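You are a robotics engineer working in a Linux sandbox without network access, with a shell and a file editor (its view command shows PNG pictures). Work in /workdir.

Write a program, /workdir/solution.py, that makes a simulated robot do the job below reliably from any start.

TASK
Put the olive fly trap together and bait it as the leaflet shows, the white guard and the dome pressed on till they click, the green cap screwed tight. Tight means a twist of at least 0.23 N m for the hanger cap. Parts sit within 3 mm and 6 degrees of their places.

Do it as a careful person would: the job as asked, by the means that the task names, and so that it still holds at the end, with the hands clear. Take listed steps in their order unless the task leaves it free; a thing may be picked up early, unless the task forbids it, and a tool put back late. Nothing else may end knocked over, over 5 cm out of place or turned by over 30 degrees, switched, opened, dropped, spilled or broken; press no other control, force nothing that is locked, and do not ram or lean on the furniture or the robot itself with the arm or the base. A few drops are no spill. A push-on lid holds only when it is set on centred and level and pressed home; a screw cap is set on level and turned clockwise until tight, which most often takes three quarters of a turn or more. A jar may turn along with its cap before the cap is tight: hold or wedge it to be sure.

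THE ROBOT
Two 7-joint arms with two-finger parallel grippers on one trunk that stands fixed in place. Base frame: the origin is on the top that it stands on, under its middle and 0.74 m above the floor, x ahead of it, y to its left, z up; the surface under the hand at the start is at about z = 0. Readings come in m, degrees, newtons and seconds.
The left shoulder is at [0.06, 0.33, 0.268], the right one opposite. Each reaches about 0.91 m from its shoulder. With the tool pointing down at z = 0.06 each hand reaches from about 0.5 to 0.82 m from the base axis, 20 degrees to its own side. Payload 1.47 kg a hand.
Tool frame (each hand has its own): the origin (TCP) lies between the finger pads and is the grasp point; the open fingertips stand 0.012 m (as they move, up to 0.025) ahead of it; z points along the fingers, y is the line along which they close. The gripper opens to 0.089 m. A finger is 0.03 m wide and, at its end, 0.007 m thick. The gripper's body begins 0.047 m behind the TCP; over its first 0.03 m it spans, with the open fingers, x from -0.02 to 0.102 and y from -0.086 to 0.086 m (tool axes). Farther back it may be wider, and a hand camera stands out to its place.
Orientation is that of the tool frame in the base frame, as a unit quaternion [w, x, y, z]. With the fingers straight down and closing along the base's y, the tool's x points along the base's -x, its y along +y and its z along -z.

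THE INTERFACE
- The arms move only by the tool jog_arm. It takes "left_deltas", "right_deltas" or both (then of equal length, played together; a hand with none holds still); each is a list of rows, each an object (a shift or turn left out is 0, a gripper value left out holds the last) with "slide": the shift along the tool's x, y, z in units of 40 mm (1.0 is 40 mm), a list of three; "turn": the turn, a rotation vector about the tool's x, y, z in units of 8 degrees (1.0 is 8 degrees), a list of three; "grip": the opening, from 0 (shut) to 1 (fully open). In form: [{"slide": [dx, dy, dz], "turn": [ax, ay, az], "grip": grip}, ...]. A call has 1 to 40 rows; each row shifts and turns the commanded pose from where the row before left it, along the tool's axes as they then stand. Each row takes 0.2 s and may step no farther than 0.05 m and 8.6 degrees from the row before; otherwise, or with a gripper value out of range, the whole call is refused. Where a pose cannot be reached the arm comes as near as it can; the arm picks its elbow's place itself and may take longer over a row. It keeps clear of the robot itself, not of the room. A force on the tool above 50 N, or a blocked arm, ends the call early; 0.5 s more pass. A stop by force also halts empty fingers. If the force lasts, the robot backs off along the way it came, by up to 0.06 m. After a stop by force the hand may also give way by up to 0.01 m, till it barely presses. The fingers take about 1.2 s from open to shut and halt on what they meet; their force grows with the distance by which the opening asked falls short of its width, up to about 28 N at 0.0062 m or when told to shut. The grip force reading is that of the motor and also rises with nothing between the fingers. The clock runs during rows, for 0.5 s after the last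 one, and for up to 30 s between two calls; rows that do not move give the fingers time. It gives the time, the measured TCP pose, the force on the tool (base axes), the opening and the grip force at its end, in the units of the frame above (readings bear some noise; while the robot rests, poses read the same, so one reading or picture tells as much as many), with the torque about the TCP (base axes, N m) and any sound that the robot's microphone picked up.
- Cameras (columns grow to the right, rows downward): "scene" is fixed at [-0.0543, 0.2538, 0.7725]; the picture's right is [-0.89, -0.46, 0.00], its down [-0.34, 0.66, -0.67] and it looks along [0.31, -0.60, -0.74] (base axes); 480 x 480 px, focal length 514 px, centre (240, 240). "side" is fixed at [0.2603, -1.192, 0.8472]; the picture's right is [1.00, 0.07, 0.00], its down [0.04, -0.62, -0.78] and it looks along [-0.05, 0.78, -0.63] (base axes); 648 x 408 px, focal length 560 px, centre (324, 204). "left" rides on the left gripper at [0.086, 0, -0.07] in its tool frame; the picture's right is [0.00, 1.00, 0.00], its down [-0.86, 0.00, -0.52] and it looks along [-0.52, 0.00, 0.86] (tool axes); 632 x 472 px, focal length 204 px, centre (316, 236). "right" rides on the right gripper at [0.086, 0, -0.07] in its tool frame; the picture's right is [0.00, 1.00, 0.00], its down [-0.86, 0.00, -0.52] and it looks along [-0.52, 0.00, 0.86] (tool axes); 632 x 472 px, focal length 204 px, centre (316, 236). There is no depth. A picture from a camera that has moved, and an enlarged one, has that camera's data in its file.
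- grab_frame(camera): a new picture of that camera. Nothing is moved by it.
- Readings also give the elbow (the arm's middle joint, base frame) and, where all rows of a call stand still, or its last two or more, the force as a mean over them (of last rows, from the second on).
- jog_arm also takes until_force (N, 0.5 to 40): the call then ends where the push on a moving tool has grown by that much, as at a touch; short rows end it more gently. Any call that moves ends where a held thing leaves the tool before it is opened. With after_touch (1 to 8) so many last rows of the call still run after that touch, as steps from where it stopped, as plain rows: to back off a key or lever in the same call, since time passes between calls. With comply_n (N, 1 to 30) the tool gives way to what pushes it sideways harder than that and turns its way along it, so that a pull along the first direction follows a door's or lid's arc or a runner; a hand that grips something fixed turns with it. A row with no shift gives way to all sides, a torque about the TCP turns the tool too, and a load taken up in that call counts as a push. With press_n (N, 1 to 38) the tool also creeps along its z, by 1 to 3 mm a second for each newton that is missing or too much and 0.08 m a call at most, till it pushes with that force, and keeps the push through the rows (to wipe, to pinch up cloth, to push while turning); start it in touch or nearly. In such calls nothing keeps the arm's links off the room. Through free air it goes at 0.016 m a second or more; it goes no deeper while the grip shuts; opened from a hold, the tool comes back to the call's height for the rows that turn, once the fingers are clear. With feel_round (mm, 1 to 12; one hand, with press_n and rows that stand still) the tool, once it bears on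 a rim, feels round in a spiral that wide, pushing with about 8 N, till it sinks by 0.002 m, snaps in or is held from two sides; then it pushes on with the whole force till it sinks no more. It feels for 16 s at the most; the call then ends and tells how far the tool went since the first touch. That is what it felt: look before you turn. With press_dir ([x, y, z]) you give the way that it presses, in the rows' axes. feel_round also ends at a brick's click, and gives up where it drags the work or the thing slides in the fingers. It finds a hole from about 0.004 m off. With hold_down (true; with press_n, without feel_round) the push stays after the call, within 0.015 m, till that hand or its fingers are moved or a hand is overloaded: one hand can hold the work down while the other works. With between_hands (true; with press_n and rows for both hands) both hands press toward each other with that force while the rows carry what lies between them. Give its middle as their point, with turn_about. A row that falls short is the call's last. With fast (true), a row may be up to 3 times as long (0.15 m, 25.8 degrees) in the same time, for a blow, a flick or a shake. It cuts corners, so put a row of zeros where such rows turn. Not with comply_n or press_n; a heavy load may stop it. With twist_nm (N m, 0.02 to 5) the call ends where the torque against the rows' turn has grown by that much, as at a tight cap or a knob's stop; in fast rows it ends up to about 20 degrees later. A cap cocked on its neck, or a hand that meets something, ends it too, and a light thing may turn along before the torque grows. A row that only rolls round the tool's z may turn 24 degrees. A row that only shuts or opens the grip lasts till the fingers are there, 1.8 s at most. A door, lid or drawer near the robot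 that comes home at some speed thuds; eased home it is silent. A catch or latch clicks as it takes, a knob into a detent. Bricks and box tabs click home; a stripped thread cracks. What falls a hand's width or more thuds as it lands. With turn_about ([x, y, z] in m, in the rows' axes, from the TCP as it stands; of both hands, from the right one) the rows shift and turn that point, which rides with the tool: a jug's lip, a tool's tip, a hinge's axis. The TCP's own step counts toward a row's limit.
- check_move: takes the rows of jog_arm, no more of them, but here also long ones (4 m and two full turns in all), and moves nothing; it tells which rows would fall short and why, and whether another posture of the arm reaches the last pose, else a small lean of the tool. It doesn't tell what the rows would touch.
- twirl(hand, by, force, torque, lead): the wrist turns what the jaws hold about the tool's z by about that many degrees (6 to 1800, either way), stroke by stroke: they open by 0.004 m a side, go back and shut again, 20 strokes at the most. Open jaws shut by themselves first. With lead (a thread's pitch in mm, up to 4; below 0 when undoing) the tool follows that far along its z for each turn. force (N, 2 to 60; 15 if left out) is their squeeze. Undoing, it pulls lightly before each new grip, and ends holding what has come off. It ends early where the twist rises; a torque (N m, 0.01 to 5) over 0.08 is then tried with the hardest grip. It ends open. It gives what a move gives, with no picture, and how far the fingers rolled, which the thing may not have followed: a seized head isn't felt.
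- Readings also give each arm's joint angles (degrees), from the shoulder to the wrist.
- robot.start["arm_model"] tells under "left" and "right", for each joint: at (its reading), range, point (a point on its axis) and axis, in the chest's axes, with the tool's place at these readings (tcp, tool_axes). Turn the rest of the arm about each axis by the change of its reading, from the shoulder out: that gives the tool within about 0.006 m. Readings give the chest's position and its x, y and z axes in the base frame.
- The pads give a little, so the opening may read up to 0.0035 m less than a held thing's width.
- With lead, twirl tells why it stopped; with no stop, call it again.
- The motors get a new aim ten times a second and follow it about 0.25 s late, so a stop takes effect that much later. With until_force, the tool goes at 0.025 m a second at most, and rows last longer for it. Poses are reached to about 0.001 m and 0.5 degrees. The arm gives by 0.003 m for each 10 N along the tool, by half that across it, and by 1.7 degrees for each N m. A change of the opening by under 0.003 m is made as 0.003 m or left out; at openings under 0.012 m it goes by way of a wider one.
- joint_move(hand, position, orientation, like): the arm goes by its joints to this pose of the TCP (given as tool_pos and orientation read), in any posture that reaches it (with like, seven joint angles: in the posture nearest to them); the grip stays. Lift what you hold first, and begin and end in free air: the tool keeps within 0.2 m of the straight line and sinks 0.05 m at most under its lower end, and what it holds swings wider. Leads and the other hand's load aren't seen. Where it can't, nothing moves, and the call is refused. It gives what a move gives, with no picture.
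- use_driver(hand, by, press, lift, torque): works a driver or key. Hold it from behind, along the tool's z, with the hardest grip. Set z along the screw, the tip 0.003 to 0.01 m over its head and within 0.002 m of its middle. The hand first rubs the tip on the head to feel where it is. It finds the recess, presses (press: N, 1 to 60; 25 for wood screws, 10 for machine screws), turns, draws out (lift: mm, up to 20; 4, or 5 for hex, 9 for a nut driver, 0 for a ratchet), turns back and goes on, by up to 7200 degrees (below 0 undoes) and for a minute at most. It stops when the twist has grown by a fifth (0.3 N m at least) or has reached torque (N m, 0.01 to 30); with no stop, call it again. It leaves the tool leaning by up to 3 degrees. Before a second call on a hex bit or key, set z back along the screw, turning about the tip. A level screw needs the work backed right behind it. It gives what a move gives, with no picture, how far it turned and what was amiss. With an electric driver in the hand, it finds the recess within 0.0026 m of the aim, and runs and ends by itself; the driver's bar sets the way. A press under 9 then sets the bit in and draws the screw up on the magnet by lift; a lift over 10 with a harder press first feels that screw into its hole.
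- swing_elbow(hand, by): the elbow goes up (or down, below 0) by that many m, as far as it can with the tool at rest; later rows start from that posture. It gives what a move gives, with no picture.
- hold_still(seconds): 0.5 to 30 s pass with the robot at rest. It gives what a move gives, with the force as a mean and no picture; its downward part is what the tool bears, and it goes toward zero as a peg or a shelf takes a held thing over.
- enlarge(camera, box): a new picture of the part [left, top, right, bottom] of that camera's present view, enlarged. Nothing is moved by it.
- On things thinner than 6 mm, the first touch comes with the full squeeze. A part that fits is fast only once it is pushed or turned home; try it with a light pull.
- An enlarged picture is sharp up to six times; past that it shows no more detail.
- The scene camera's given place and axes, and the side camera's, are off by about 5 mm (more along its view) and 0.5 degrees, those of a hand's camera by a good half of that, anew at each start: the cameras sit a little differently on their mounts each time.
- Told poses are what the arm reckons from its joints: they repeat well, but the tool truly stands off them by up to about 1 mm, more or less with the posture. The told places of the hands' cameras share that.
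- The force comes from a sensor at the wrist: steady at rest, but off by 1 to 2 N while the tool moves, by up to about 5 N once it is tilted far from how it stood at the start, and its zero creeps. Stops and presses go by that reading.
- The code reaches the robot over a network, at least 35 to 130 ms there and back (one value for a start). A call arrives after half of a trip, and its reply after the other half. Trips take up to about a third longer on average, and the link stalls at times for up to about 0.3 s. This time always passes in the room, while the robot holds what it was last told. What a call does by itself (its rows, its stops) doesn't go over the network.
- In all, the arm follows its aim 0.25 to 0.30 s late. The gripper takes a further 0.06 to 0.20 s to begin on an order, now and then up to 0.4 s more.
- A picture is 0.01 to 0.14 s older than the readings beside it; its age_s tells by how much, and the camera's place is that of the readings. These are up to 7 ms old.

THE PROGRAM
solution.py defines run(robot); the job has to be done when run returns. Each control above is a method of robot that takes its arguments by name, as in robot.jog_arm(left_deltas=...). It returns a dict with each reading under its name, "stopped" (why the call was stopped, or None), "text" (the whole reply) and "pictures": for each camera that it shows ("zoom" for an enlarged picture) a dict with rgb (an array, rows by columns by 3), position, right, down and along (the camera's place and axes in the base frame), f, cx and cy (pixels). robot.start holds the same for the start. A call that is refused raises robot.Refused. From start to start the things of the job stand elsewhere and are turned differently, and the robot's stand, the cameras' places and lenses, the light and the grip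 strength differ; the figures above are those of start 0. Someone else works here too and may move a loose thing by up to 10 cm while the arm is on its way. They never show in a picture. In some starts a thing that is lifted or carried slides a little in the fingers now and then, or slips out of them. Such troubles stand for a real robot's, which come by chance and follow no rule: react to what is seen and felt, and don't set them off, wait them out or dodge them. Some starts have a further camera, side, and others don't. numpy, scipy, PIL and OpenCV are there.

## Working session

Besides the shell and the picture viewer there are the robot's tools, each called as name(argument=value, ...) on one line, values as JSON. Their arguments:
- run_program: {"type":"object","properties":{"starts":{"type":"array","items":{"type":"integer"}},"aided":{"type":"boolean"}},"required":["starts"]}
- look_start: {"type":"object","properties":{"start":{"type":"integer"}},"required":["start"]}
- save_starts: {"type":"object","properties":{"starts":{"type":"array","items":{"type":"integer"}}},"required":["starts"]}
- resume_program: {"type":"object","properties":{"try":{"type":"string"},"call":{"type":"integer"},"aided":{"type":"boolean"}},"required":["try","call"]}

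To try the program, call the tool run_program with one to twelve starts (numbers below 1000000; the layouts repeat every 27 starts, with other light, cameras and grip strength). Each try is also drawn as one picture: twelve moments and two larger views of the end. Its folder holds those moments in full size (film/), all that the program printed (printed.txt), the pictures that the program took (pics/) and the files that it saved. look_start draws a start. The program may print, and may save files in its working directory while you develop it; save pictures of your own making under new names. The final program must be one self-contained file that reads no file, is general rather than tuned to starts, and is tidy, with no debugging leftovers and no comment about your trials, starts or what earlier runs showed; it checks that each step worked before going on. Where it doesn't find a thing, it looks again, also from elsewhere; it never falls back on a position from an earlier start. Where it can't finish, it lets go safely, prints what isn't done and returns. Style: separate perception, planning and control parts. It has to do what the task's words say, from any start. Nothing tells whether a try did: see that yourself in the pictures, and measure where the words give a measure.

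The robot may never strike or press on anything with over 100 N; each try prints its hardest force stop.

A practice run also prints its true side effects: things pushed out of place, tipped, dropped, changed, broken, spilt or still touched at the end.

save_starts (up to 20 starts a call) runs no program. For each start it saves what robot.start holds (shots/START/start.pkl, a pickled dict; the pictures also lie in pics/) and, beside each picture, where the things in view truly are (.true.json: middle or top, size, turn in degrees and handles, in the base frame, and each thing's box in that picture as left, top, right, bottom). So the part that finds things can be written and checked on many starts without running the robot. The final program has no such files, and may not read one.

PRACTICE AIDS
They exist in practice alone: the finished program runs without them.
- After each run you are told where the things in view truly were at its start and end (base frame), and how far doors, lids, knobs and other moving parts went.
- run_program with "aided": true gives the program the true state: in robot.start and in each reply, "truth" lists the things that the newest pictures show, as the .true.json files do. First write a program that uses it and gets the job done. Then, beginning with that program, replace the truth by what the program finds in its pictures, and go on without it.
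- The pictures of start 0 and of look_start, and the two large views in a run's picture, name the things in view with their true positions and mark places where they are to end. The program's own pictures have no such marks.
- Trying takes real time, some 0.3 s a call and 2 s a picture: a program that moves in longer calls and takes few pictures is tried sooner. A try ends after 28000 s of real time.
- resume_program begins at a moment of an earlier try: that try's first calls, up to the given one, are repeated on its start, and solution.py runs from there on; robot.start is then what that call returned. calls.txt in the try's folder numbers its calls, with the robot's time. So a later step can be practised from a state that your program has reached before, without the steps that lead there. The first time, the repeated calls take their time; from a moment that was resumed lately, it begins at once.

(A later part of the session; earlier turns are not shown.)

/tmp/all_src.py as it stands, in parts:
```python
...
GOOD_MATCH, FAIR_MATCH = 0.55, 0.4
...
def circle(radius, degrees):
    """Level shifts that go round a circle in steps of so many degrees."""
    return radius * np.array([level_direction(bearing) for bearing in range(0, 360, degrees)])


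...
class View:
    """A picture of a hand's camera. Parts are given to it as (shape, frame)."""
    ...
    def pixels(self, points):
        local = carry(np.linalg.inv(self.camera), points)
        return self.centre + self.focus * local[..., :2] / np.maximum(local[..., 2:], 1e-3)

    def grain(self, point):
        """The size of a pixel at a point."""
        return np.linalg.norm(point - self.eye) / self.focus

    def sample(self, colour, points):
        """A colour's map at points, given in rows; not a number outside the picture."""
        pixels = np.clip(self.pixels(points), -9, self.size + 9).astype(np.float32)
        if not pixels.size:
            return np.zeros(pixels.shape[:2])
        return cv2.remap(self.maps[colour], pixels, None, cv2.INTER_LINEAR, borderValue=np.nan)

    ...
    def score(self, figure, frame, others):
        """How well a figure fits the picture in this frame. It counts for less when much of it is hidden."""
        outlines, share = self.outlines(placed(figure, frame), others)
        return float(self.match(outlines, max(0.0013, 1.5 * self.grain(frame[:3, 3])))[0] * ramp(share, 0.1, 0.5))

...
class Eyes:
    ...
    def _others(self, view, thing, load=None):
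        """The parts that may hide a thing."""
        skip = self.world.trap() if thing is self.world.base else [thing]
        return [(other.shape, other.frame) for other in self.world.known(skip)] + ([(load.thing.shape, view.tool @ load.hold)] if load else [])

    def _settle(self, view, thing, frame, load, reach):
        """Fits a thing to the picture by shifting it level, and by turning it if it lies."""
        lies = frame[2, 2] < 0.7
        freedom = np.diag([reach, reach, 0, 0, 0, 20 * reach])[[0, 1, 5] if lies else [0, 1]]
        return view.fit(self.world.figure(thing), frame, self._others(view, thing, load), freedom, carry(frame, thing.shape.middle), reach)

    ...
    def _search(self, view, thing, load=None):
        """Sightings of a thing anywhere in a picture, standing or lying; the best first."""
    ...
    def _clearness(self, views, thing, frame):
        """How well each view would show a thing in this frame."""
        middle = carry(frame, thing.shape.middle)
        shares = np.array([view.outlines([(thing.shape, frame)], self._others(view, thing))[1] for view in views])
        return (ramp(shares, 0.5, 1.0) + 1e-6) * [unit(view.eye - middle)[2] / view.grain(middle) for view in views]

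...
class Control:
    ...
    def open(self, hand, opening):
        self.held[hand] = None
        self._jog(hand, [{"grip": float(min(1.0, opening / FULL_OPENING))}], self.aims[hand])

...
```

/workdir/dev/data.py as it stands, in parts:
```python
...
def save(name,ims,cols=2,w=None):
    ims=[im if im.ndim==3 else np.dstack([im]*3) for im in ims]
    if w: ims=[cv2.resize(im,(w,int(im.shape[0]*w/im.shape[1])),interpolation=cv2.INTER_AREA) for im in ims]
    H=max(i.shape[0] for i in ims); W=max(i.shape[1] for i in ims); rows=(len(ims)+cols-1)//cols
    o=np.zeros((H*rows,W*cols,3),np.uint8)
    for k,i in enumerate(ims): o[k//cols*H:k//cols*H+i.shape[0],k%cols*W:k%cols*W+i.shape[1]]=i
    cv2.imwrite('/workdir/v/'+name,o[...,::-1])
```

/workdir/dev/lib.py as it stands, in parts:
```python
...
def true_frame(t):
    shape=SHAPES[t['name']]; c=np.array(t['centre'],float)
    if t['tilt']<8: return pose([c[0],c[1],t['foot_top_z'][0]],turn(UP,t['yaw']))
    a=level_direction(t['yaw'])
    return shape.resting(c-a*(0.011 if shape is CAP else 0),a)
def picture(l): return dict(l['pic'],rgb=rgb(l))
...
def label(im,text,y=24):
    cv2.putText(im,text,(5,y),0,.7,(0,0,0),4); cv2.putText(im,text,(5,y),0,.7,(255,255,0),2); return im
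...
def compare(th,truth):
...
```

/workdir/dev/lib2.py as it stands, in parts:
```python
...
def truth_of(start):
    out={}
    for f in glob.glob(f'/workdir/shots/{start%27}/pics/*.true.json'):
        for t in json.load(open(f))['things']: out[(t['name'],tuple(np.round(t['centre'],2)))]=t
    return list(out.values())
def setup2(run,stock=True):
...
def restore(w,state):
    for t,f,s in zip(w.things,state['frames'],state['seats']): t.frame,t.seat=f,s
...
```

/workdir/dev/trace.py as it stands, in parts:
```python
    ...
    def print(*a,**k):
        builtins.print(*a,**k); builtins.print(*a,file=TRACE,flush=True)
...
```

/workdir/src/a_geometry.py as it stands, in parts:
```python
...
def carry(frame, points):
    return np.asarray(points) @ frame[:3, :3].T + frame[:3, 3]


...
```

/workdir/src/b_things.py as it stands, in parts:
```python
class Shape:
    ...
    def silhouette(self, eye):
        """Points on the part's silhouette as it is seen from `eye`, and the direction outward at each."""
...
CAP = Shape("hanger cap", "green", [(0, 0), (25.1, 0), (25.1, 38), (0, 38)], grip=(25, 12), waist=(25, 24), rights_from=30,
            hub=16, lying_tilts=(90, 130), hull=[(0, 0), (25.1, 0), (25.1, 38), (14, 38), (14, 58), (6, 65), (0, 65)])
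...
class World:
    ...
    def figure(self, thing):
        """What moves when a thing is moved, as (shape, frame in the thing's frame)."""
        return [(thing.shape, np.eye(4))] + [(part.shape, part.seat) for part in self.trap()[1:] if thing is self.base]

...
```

View /workdir/v/a.png

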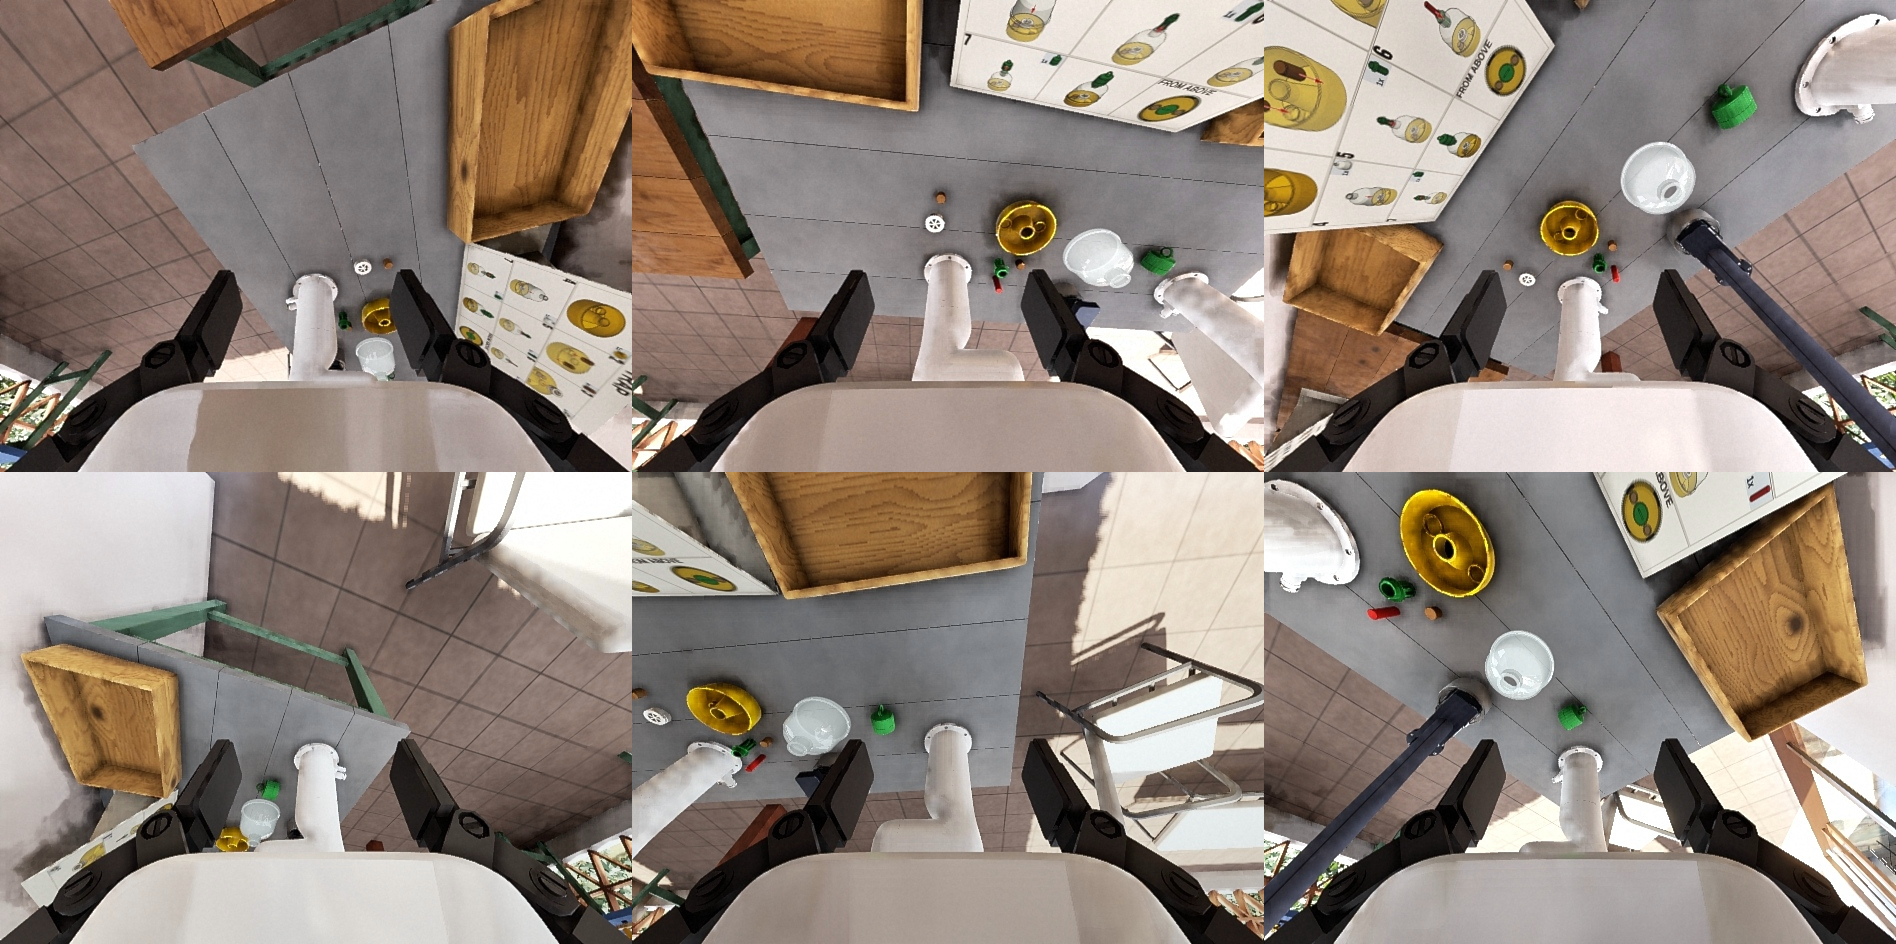

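```bash
cd /workdir; cat > r5.py <<'E'
exec(open('dev/lib2.py').read())
ims=[]
for run in sys.argv[1:]:
    d,c,w,e,shots,arms=setup2(run,False); restore(w,d['stock']['after']); tr=truth_of(int(run.split('start')[1]))
    views=[View(s,w,e.table_colours[s.hand],e.mounts[s.hand]) for s in shots]; th=w.cap
    T=true_frame(next(t for t in tr if 'cap' in t['name'])); th.frame=None
    print(run,'clear',np.round(e._clearness(views,th,T)),'true',np.round([v.score(w.figure(th),T,e._others(v,th)) for v in views],2),np.round([e._settle(v,th,T,None,0.004).match for v in views],2))
    for i,v in enumerate(views):
        for m,f in e._search(v,th):
            if m>GOOD_MATCH:
                th.frame=f; print('   view',i,'%.2f'%m,compare(th,tr),np.round([u.score(w.figure(th),f,e._others(u,th)) for u in views],2),np.round([e._settle(u,th,f,None,0.004).match for u in views],2)); th.frame=None
        p=v.pixels(carry(T,CAP.middle)); M=np.array([[4,0,160-4*p[0]],[0,4,160-4*p[1]]]); ims.append(cv2.warpAffine(shots[i].picture['rgb'],M,(320,320)))
save('a.png',ims,6)
E
python r5.py 025_start3 025_start9 025_start11 025_start13
```

```text
025_start3 clear [ 17. 176. 351. 128.  81. 343.] true [0.98 0.9  0.55 0.84 0.81 0.5 ] [0.99 0.92 0.68 0.97 0.98 0.61]
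   view 0 0.97 27.1 h172 [1.   0.88 0.54 0.74 0.7  0.55] [1.   0.89 0.61 0.92 0.84 0.64]
   view 0 0.96 21.4 TILT(130/90) [0.99 0.44 0.17 0.23 0.25 0.15] [0.99 0.62 0.55 0.53 0.72 0.49]
   view 0 0.96 26.9 h168 [0.99 0.87 0.58 0.73 0.65 0.58] [0.99 0.87 0.61 0.88 0.78 0.64]
   view 0 0.96 20.7 TILT(130/90) [0.99 0.43 0.17 0.24 0.26 0.17] [0.99 0.64 0.58 0.59 0.7  0.53]
   view 0 0.96 20.4 TILT(130/90) [0.99 0.42 0.17 0.25 0.24 0.17] [0.99 0.64 0.59 0.61 0.67 0.54]
   view 0 0.96 29.7 h-180 [0.99 0.83 0.48 0.79 0.84 0.44] [0.99 0.91 0.62 0.98 0.88 0.55]
   view 0 0.93 5.8 TILT(0/90) [0.93 0.68 0.18 0.42 0.21 0.17] [0.93 0.86 0.82 0.74 0.54 0.82]
   view 0 0.93 6.2 TILT(0/90) [0.93 0.8  0.19 0.5  0.31 0.28] [0.93 0.85 0.82 0.87 0.52 0.82]
   view 1 0.90 25.7 h-176 [0.99 0.93 0.61 0.74 0.84 0.49] [0.99 0.92 0.63 0.97 0.87 0.56]
   view 1 0.87 18.5 TILT(130/90) [0.75 0.9  0.19 0.25 0.23 0.21] [0.96 0.9  0.76 0.67 0.66 0.77]
   view 1 0.87 25.8 h176 [1.   0.9  0.54 0.78 0.79 0.56] [1.   0.9  0.56 0.95 0.85 0.63]
   view 1 0.87 21.7 TILT(130/90) [0.81 0.9  0.27 0.18 0.22 0.28] [0.93 0.9  0.81 0.75 0.63 0.7 ]
   view 1 0.86 23.4 TILT(130/90) [0.8  0.89 0.41 0.18 0.21 0.38] [0.9  0.89 0.57 0.75 0.64 0.5 ]
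   view 1 0.85 9.4 TILT(0/90) [0.88 0.85 0.24 0.5  0.46 0.46] [0.93 0.85 0.82 0.9  0.53 0.82]
   view 1 0.85 25.8 h167 [0.99 0.88 0.6  0.76 0.69 0.62] [0.99 0.87 0.61 0.87 0.78 0.65]
   view 2 0.85 18.9 h86 [0.87 0.64 0.88 0.5  0.49 0.81] [0.9  0.68 0.88 0.66 0.55 0.87]
   view 2 0.85 18.7 h86 [0.87 0.65 0.88 0.42 0.5  0.81] [0.9  0.69 0.88 0.65 0.56 0.87]
   view 2 0.83 14.3 TILT(0/90) [0.78 0.65 0.83 0.8  0.51 0.71] [0.89 0.84 0.83 0.92 0.65 0.82]
   view 2 0.75 14.3 TILT(130/90) [0.72 0.75 0.78 0.47 0.45 0.77] [0.96 0.91 0.78 0.73 0.64 0.79]
   view 2 0.65 0.4 TILT(130/90) [0.68 0.66 0.68 0.52 0.58 0.61] [0.86 0.72 0.68 0.81 0.71 0.61]
   view 2 0.64 2.5 TILT(130/90) [0.48 0.6  0.67 0.41 0.49 0.61] [0.74 0.71 0.67 0.87 0.61 0.61]
   view 2 0.60 25.9 h-169 [0.99 0.91 0.63 0.81 0.9  0.56] [0.99 0.92 0.63 0.93 0.89 0.57]
   view 3 0.96 24.5 TILT(0/90) [0.35 0.11 0.1  0.96 0.63 0.09] [0.79 0.78 0.83 0.96 0.67 0.81]
   view 3 0.96 23.5 TILT(0/90) [0.4  0.13 0.11 0.96 0.66 0.09] [0.8  0.78 0.83 0.95 0.67 0.81]
   view 3 0.95 30.7 h179 [0.9  0.66 0.45 0.98 0.81 0.41] [0.99 0.9  0.57 0.98 0.88 0.52]
   view 3 0.94 30.4 h175 [0.87 0.69 0.48 0.97 0.78 0.5 ] [1.   0.88 0.5  0.97 0.88 0.58]
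   view 3 0.94 3.2 TILT(130/90) [0.55 0.4  0.26 0.97 0.14 0.31] [0.62 0.6  0.51 0.96 0.72 0.5 ]
   view 3 0.91 2.7 TILT(130/90) [0.53 0.37 0.22 0.94 0.25 0.25] [0.61 0.59 0.5  0.94 0.77 0.47]
   view 3 0.90 30.7 h-171 [0.94 0.63 0.49 0.93 0.77 0.34] [0.98 0.92 0.61 0.95 0.91 0.55]
   view 3 0.89 2.4 TILT(130/90) [0.48 0.35 0.19 0.92 0.28 0.25] [0.59 0.59 0.5  0.93 0.74 0.47]
   view 4 0.86 26.6 h-176 [0.99 0.92 0.59 0.84 0.89 0.53] [0.99 0.92 0.63 0.97 0.88 0.55]
   view 4 0.85 27.6 TILT(130/90) [0.86 0.54 0.48 0.38 0.88 0.41] [0.9  0.79 0.58 0.64 0.87 0.62]
   view 4 0.84 25.9 h-177 [0.99 0.92 0.58 0.83 0.87 0.56] [0.99 0.92 0.63 0.98 0.87 0.5 ]
   view 4 0.74 8.7 TILT(130/90) [0.82 0.53 0.54 0.59 0.77 0.44] [0.96 0.7  0.61 0.74 0.78 0.6 ]
   view 4 0.71 9.3 TILT(130/90) [0.8  0.41 0.54 0.58 0.74 0.46] [0.97 0.58 0.53 0.69 0.74 0.57]
   view 4 0.60 35.5 TILT(0/90) [0.22 0.09 0.11 0.4  0.6  0.12] [0.63 0.75 0.39 0.96 0.68 0.64]
   view 5 0.84 18.0 h86 [0.81 0.68 0.81 0.5  0.47 0.87] [0.89 0.7  0.88 0.68 0.56 0.87]
   view 5 0.84 18.2 h87 [0.81 0.67 0.82 0.5  0.47 0.87] [0.89 0.68 0.88 0.68 0.54 0.87]
   view 5 0.84 18.4 h88 [0.81 0.66 0.81 0.5  0.46 0.87] [0.89 0.67 0.88 0.69 0.54 0.87]
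   view 5 0.82 12.0 TILT(0/90) [0.87 0.75 0.72 0.73 0.48 0.82] [0.9  0.84 0.83 0.91 0.65 0.82]
   view 5 0.82 12.2 TILT(0/90) [0.86 0.76 0.72 0.73 0.5  0.82] [0.9  0.84 0.83 0.91 0.64 0.82]
   view 5 0.75 12.8 TILT(130/90) [0.64 0.7  0.74 0.49 0.45 0.78] [0.95 0.91 0.77 0.72 0.63 0.78]
   view 5 0.59 1.1 TILT(130/90) [0.62 0.61 0.67 0.46 0.54 0.62] [0.83 0.72 0.68 0.8  0.7  0.62]
   view 5 0.59 22.5 TILT(130/90) [0.74 0.77 0.6  0.28 0.61 0.62] [0.89 0.78 0.59 0.63 0.86 0.62]
025_start9 clear [  0.   0.   0. 486. 287.   0.] true [0.   0.   0.   0.4  0.57 0.48] [0.   0.   0.   0.58 0.97 0.81]
   view 3 0.74 11.6 TILT(0/90) [0.   0.   0.   0.74 0.41 0.27] [0.   0.   0.   0.74 0.57 0.51]
   view 3 0.74 13.7 TILT(130/90) [0.   0.   0.   0.77 0.55 0.51] [0.   0.   0.   0.77 0.56 0.59]
   view 3 0.71 13.2 TILT(130/90) [0.   0.   0.   0.74 0.59 0.56] [0.   0.   0.   0.75 0.62 0.58]
   view 3 0.69 17.0 TILT(130/90) [0.   0.   0.   0.72 0.6  0.45] [0.   0.   0.   0.72 0.7  0.71]
   view 3 0.67 16.7 h89 [0.   0.   0.   0.7  0.39 0.16] [0.   0.   0.   0.68 0.67 0.27]
   view 3 0.65 16.6 h92 [0.   0.   0.   0.68 0.38 0.14] [0.   0.   0.   0.68 0.66 0.25]
   view 4 0.94 5.0 h-0 [0.   0.   0.   0.45 0.97 0.77] [0.   0.   0.   0.58 0.97 0.86]
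   view 4 0.94 5.1 h1 [0.   0.   0.   0.46 0.97 0.78] [0.   0.   0.   0.58 0.97 0.84]
   view 4 0.94 5.3 h4 [0.   0.   0.   0.43 0.97 0.75] [0.   0.   0.   0.58 0.97 0.79]
   view 4 0.78 6.5 TILT(130/90) [0.   0.   0.   0.32 0.81 0.71] [0.   0.   0.   0.43 0.81 0.72]
   view 4 0.76 8.4 TILT(130/90) [0.   0.   0.   0.33 0.79 0.78] [0.   0.   0.   0.41 0.79 0.72]
   view 4 0.75 9.4 TILT(130/90) [0.   0.   0.   0.35 0.78 0.76] [0.   0.   0.   0.48 0.78 0.72]
   view 4 0.57 22.9 TILT(0/90) [0.   0.   0.   0.13 0.57 0.49] [0.   0.   0.   0.75 0.57 0.63]
   view 4 0.57 22.9 TILT(0/90) [0.   0.   0.   0.13 0.57 0.49] [0.   0.   0.   0.75 0.57 0.63]
   view 5 0.93 13.6 h-11 [0.   0.   0.   0.05 0.21 0.96] [0.   0.   0.   0.56 0.9  0.93]
   view 5 0.90 34.7 TILT(0/90) [0.   0.   0.   0.05 0.23 0.9 ] [0.   0.   0.   0.06 0.44 0.9 ]
   view 5 0.90 35.7 TILT(0/90) [0.   0.   0.   0.05 0.22 0.9 ] [0.   0.   0.   0.05 0.42 0.9 ]
   view 5 0.89 11.5 h-5 [0.   0.   0.   0.05 0.22 0.92] [0.   0.   0.   0.57 0.95 0.94]
   view 5 0.84 25.7 TILT(130/90) [0.   0.   0.   0.28 0.56 0.87] [0.   0.   0.   0.55 0.57 0.86]
   view 5 0.83 16.0 TILT(130/90) [0.   0.   0.   0.34 0.41 0.86] [0.   0.   0.   0.53 0.49 0.86]
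   view 5 0.68 7.4 TILT(130/90) [0.   0.   0.   0.42 0.72 0.71] [0.   0.   0.   0.5  0.77 0.71]
   view 5 0.58 36.2 h161 [0.   0.   0.   0.09 0.17 0.61] [0.   0.   0.   0.3  0.71 0.62]
025_start11 clear [  0.   0.   0. 296. 248.   0.] true [0.   0.   0.   0.74 0.9  0.68] [0.   0.   0.   0.85 0.9  0.68]
   view 3 0.87 2.5 TILT(130/90) [0.   0.   0.   0.9  0.78 0.14] [0.   0.   0.   0.9  0.78 0.31]
   view 3 0.87 3.1 TILT(130/90) [0.   0.   0.   0.9  0.73 0.14] [0.   0.   0.   0.9  0.77 0.33]
   view 3 0.85 4.6 TILT(130/90) [0.   0.   0.   0.88 0.57 0.14] [0.   0.   0.   0.88 0.7  0.39]
   view 3 0.72 26.8 h-174 [0.   0.   0.   0.75 0.81 0.72] [0.   0.   0.   0.75 0.88 0.71]
   view 3 0.72 27.0 h-172 [0.   0.   0.   0.75 0.78 0.7 ] [0.   0.   0.   0.75 0.87 0.7 ]
   view 3 0.69 23.1 h-99 [0.   0.   0.   0.72 0.47 0.4 ] [0.   0.   0.   0.71 0.72 0.67]
   view 3 0.56 16.9 TILT(0/90) [0.   0.   0.   0.56 0.3  0.33] [0.   0.   0.   0.56 0.77 0.61]
   view 3 0.56 16.9 TILT(0/90) [0.   0.   0.   0.56 0.31 0.38] [0.   0.   0.   0.56 0.76 0.61]
   view 3 0.56 16.8 TILT(0/90) [0.   0.   0.   0.56 0.32 0.37] [0.   0.   0.   0.56 0.77 0.61]
   view 4 0.88 23.7 h170 [0.   0.   0.   0.63 0.91 0.68] [0.   0.   0.   0.71 0.91 0.72]
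   view 4 0.88 24.2 h178 [0.   0.   0.   0.72 0.91 0.76] [0.   0.   0.   0.75 0.91 0.75]
   view 4 0.86 23.2 h161 [0.   0.   0.   0.49 0.89 0.53] [0.   0.   0.   0.61 0.9  0.57]
   view 4 0.84 21.7 TILT(130/90) [0.   0.   0.   0.61 0.87 0.43] [0.   0.   0.   0.65 0.86 0.49]
   view 4 0.83 22.5 TILT(130/90) [0.   0.   0.   0.66 0.86 0.49] [0.   0.   0.   0.74 0.85 0.46]
   view 4 0.78 19.2 TILT(130/90) [0.   0.   0.   0.54 0.81 0.36] [0.   0.   0.   0.58 0.82 0.38]
   view 4 0.75 6.6 TILT(0/90) [0.   0.   0.   0.26 0.75 0.5 ] [0.   0.   0.   0.55 0.75 0.72]
   view 4 0.75 6.7 TILT(0/90) [0.   0.   0.   0.25 0.75 0.42] [0.   0.   0.   0.55 0.75 0.72]
   view 4 0.75 6.7 TILT(0/90) [0.   0.   0.   0.25 0.75 0.42] [0.   0.   0.   0.55 0.75 0.72]
   view 5 0.72 4.5 TILT(0/90) [0.   0.   0.   0.23 0.65 0.72] [0.   0.   0.   0.54 0.73 0.72]
025_start13 clear [  0.   0.   0. 293. 460. 136.] true [0.   0.   0.   0.79 0.49 0.78] [0.   0.   0.   0.81 0.61 0.89]
   view 3 0.66 21.2 h-176 [0.   0.   0.   0.69 0.44 0.62] [0.   0.   0.   0.69 0.49 0.84]
   view 3 0.65 20.5 h170 [0.   0.   0.   0.68 0.47 0.81] [0.   0.   0.   0.67 0.56 0.88]
   view 3 0.63 20.2 h167 [0.   0.   0.   0.66 0.46 0.83] [0.   0.   0.   0.67 0.55 0.89]
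   view 3 0.62 9.4 TILT(0/90) [0.   0.   0.   0.62 0.77 0.91] [0.   0.   0.   0.62 0.76 0.89]
   view 3 0.58 10.8 TILT(0/90) [0.   0.   0.   0.58 0.71 0.87] [0.   0.   0.   0.61 0.76 0.89]
   view 3 0.57 24.7 TILT(130/90) [0.   0.   0.   0.6  0.21 0.51] [0.   0.   0.   0.61 0.49 0.7 ]
   view 3 0.57 25.3 TILT(130/90) [0.   0.   0.   0.6  0.33 0.32] [0.   0.   0.   0.59 0.6  0.78]
   view 3 0.56 15.5 TILT(130/90) [0.   0.   0.   0.59 0.34 0.24] [0.   0.   0.   0.58 0.57 0.57]
   view 4 0.76 9.7 TILT(0/90) [0.   0.   0.   0.61 0.76 0.9 ] [0.   0.   0.   0.62 0.76 0.89]
   view 4 0.76 9.7 TILT(0/90) [0.   0.   0.   0.61 0.76 0.9 ] [0.   0.   0.   0.62 0.76 0.89]
   view 4 0.76 16.5 h92 [0.   0.   0.   0.4  0.79 0.53] [0.   0.   0.   0.5  0.79 0.8 ]
   view 4 0.76 16.3 h90 [0.   0.   0.   0.39 0.79 0.52] [0.   0.   0.   0.5  0.79 0.8 ]
   view 4 0.57 14.6 h-105 [0.   0.   0.   0.32 0.6  0.42] [0.   0.   0.   0.39 0.67 0.72]
   view 4 0.57 22.1 TILT(130/90) [0.   0.   0.   0.4  0.6  0.54] [0.   0.   0.   0.59 0.6  0.76]
   view 5 0.92 15.6 TILT(130/90) [0.   0.   0.   0.24 0.18 0.95] [0.   0.   0.   0.44 0.51 0.95]
   view 5 0.91 15.4 TILT(130/90) [0.   0.   0.   0.24 0.18 0.94] [0.   0.   0.   0.44 0.51 0.95]
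   view 5 0.89 8.0 TILT(0/90) [0.   0.   0.   0.65 0.71 0.89] [0.   0.   0.   0.63 0.77 0.88]
   view 5 0.88 7.6 TILT(0/90) [0.   0.   0.   0.66 0.68 0.88] [0.   0.   0.   0.63 0.77 0.88]
   view 5 0.87 26.8 h171 [0.   0.   0.   0.54 0.49 0.9 ] [0.   0.   0.   0.68 0.55 0.9 ]
   view 5 0.87 14.2 TILT(130/90) [0.   0.   0.   0.21 0.22 0.9 ] [0.   0.   0.   0.39 0.46 0.89]
   view 5 0.86 25.3 h106 [0.   0.   0.   0.41 0.32 0.89] [0.   0.   0.   0.53 0.72 0.88]
   view 5 0.83 25.2 h102 [0.   0.   0.   0.39 0.25 0.86] [0.   0.   0.   0.53 0.78 0.86]
```

View /workdir/v/a.png

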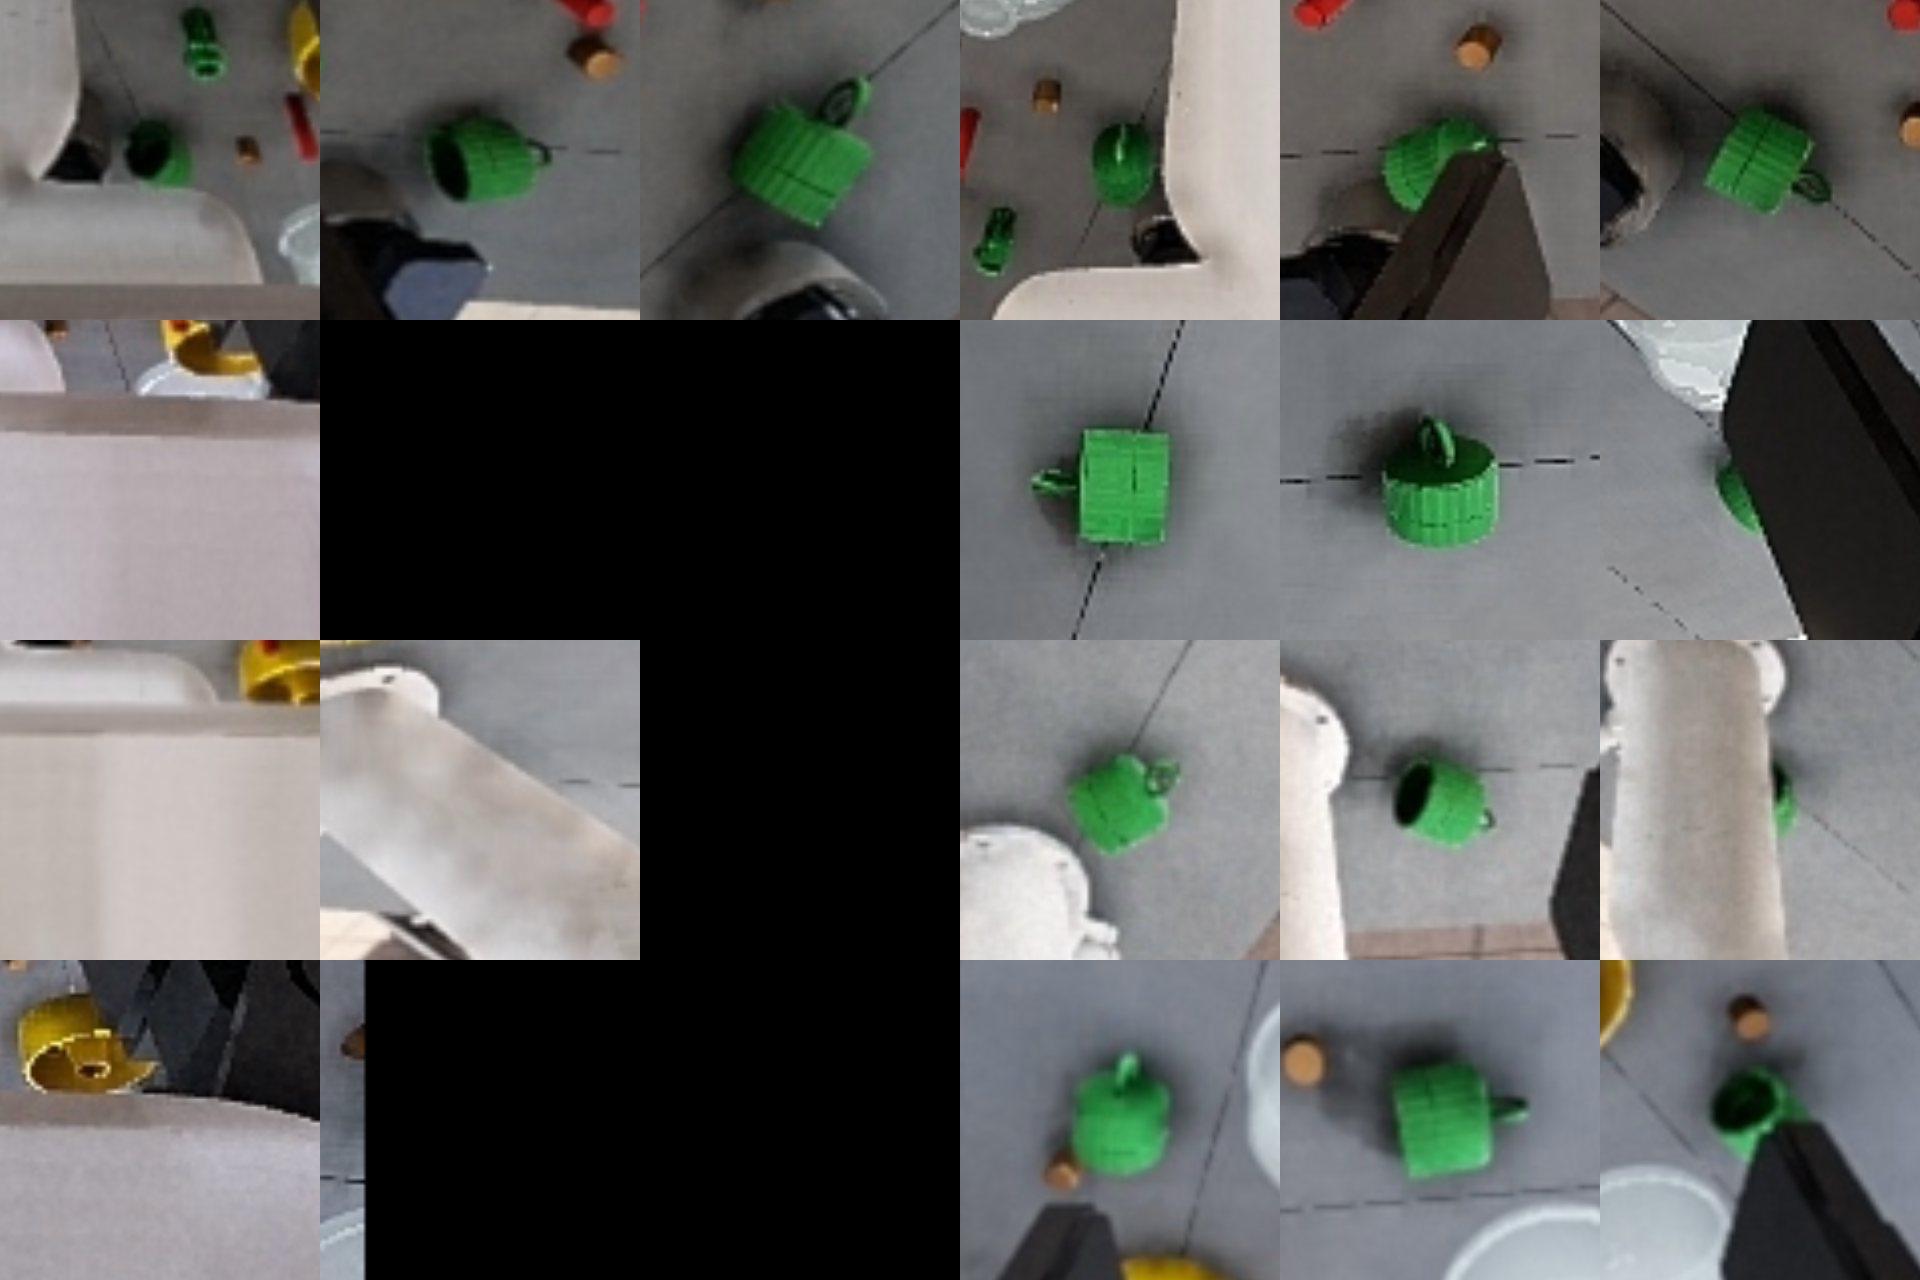

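```bash
cd /workdir; cat > r6.py <<'E'
exec(open('dev/lib2.py').read())
ims=[]
for run,i in (('025_start9',3),('025_start13',4),('025_start3',2)):
    d,c,w,e,shots,arms=setup2(run,False); restore(w,d['stock']['after']); tr=truth_of(int(run.split('start')[1]))
    s=shots[i]; v=View(s,w,e.table_colours[s.hand],e.mounts[s.hand]); th=w.cap
    T=true_frame(next(t for t in tr if 'cap' in t['name'])); th.frame=None
    m,f=e._settle(v,th,T,None,0.004)
    p=v.pixels(carry(T,CAP.middle)); k=12; M=np.array([[k,0,320-k*p[0]],[0,k,320-k*p[1]]]); im=cv2.warpAffine(s.picture['rgb'],M,(640,640))
    col,P,N=v.silhouette(CAP,f); depth=max(0.0013,1.5*v.grain(f[:3,3]))
    for a,n in zip(P,N):
        i0,o=(v.sample(col,np.array([[a+sd*n]]))[0,0] for sd in(-depth,depth))
        A,B=((v.pixels(x)-p)*k+320 for x in (a,a+depth*n)); cv2.line(im,tuple(A.astype(int).tolist()),tuple(B.astype(int).tolist()),(255,0,0) if i0-o<0.5 else (255,255,0),2); cv2.circle(im,tuple(A.astype(int).tolist()),3,(0,0,255),-1)
    ims.append(label(im,'%.2f'%m))
save('a.png',ims,3)
E
python r6.py
```

```text
(no output)
```

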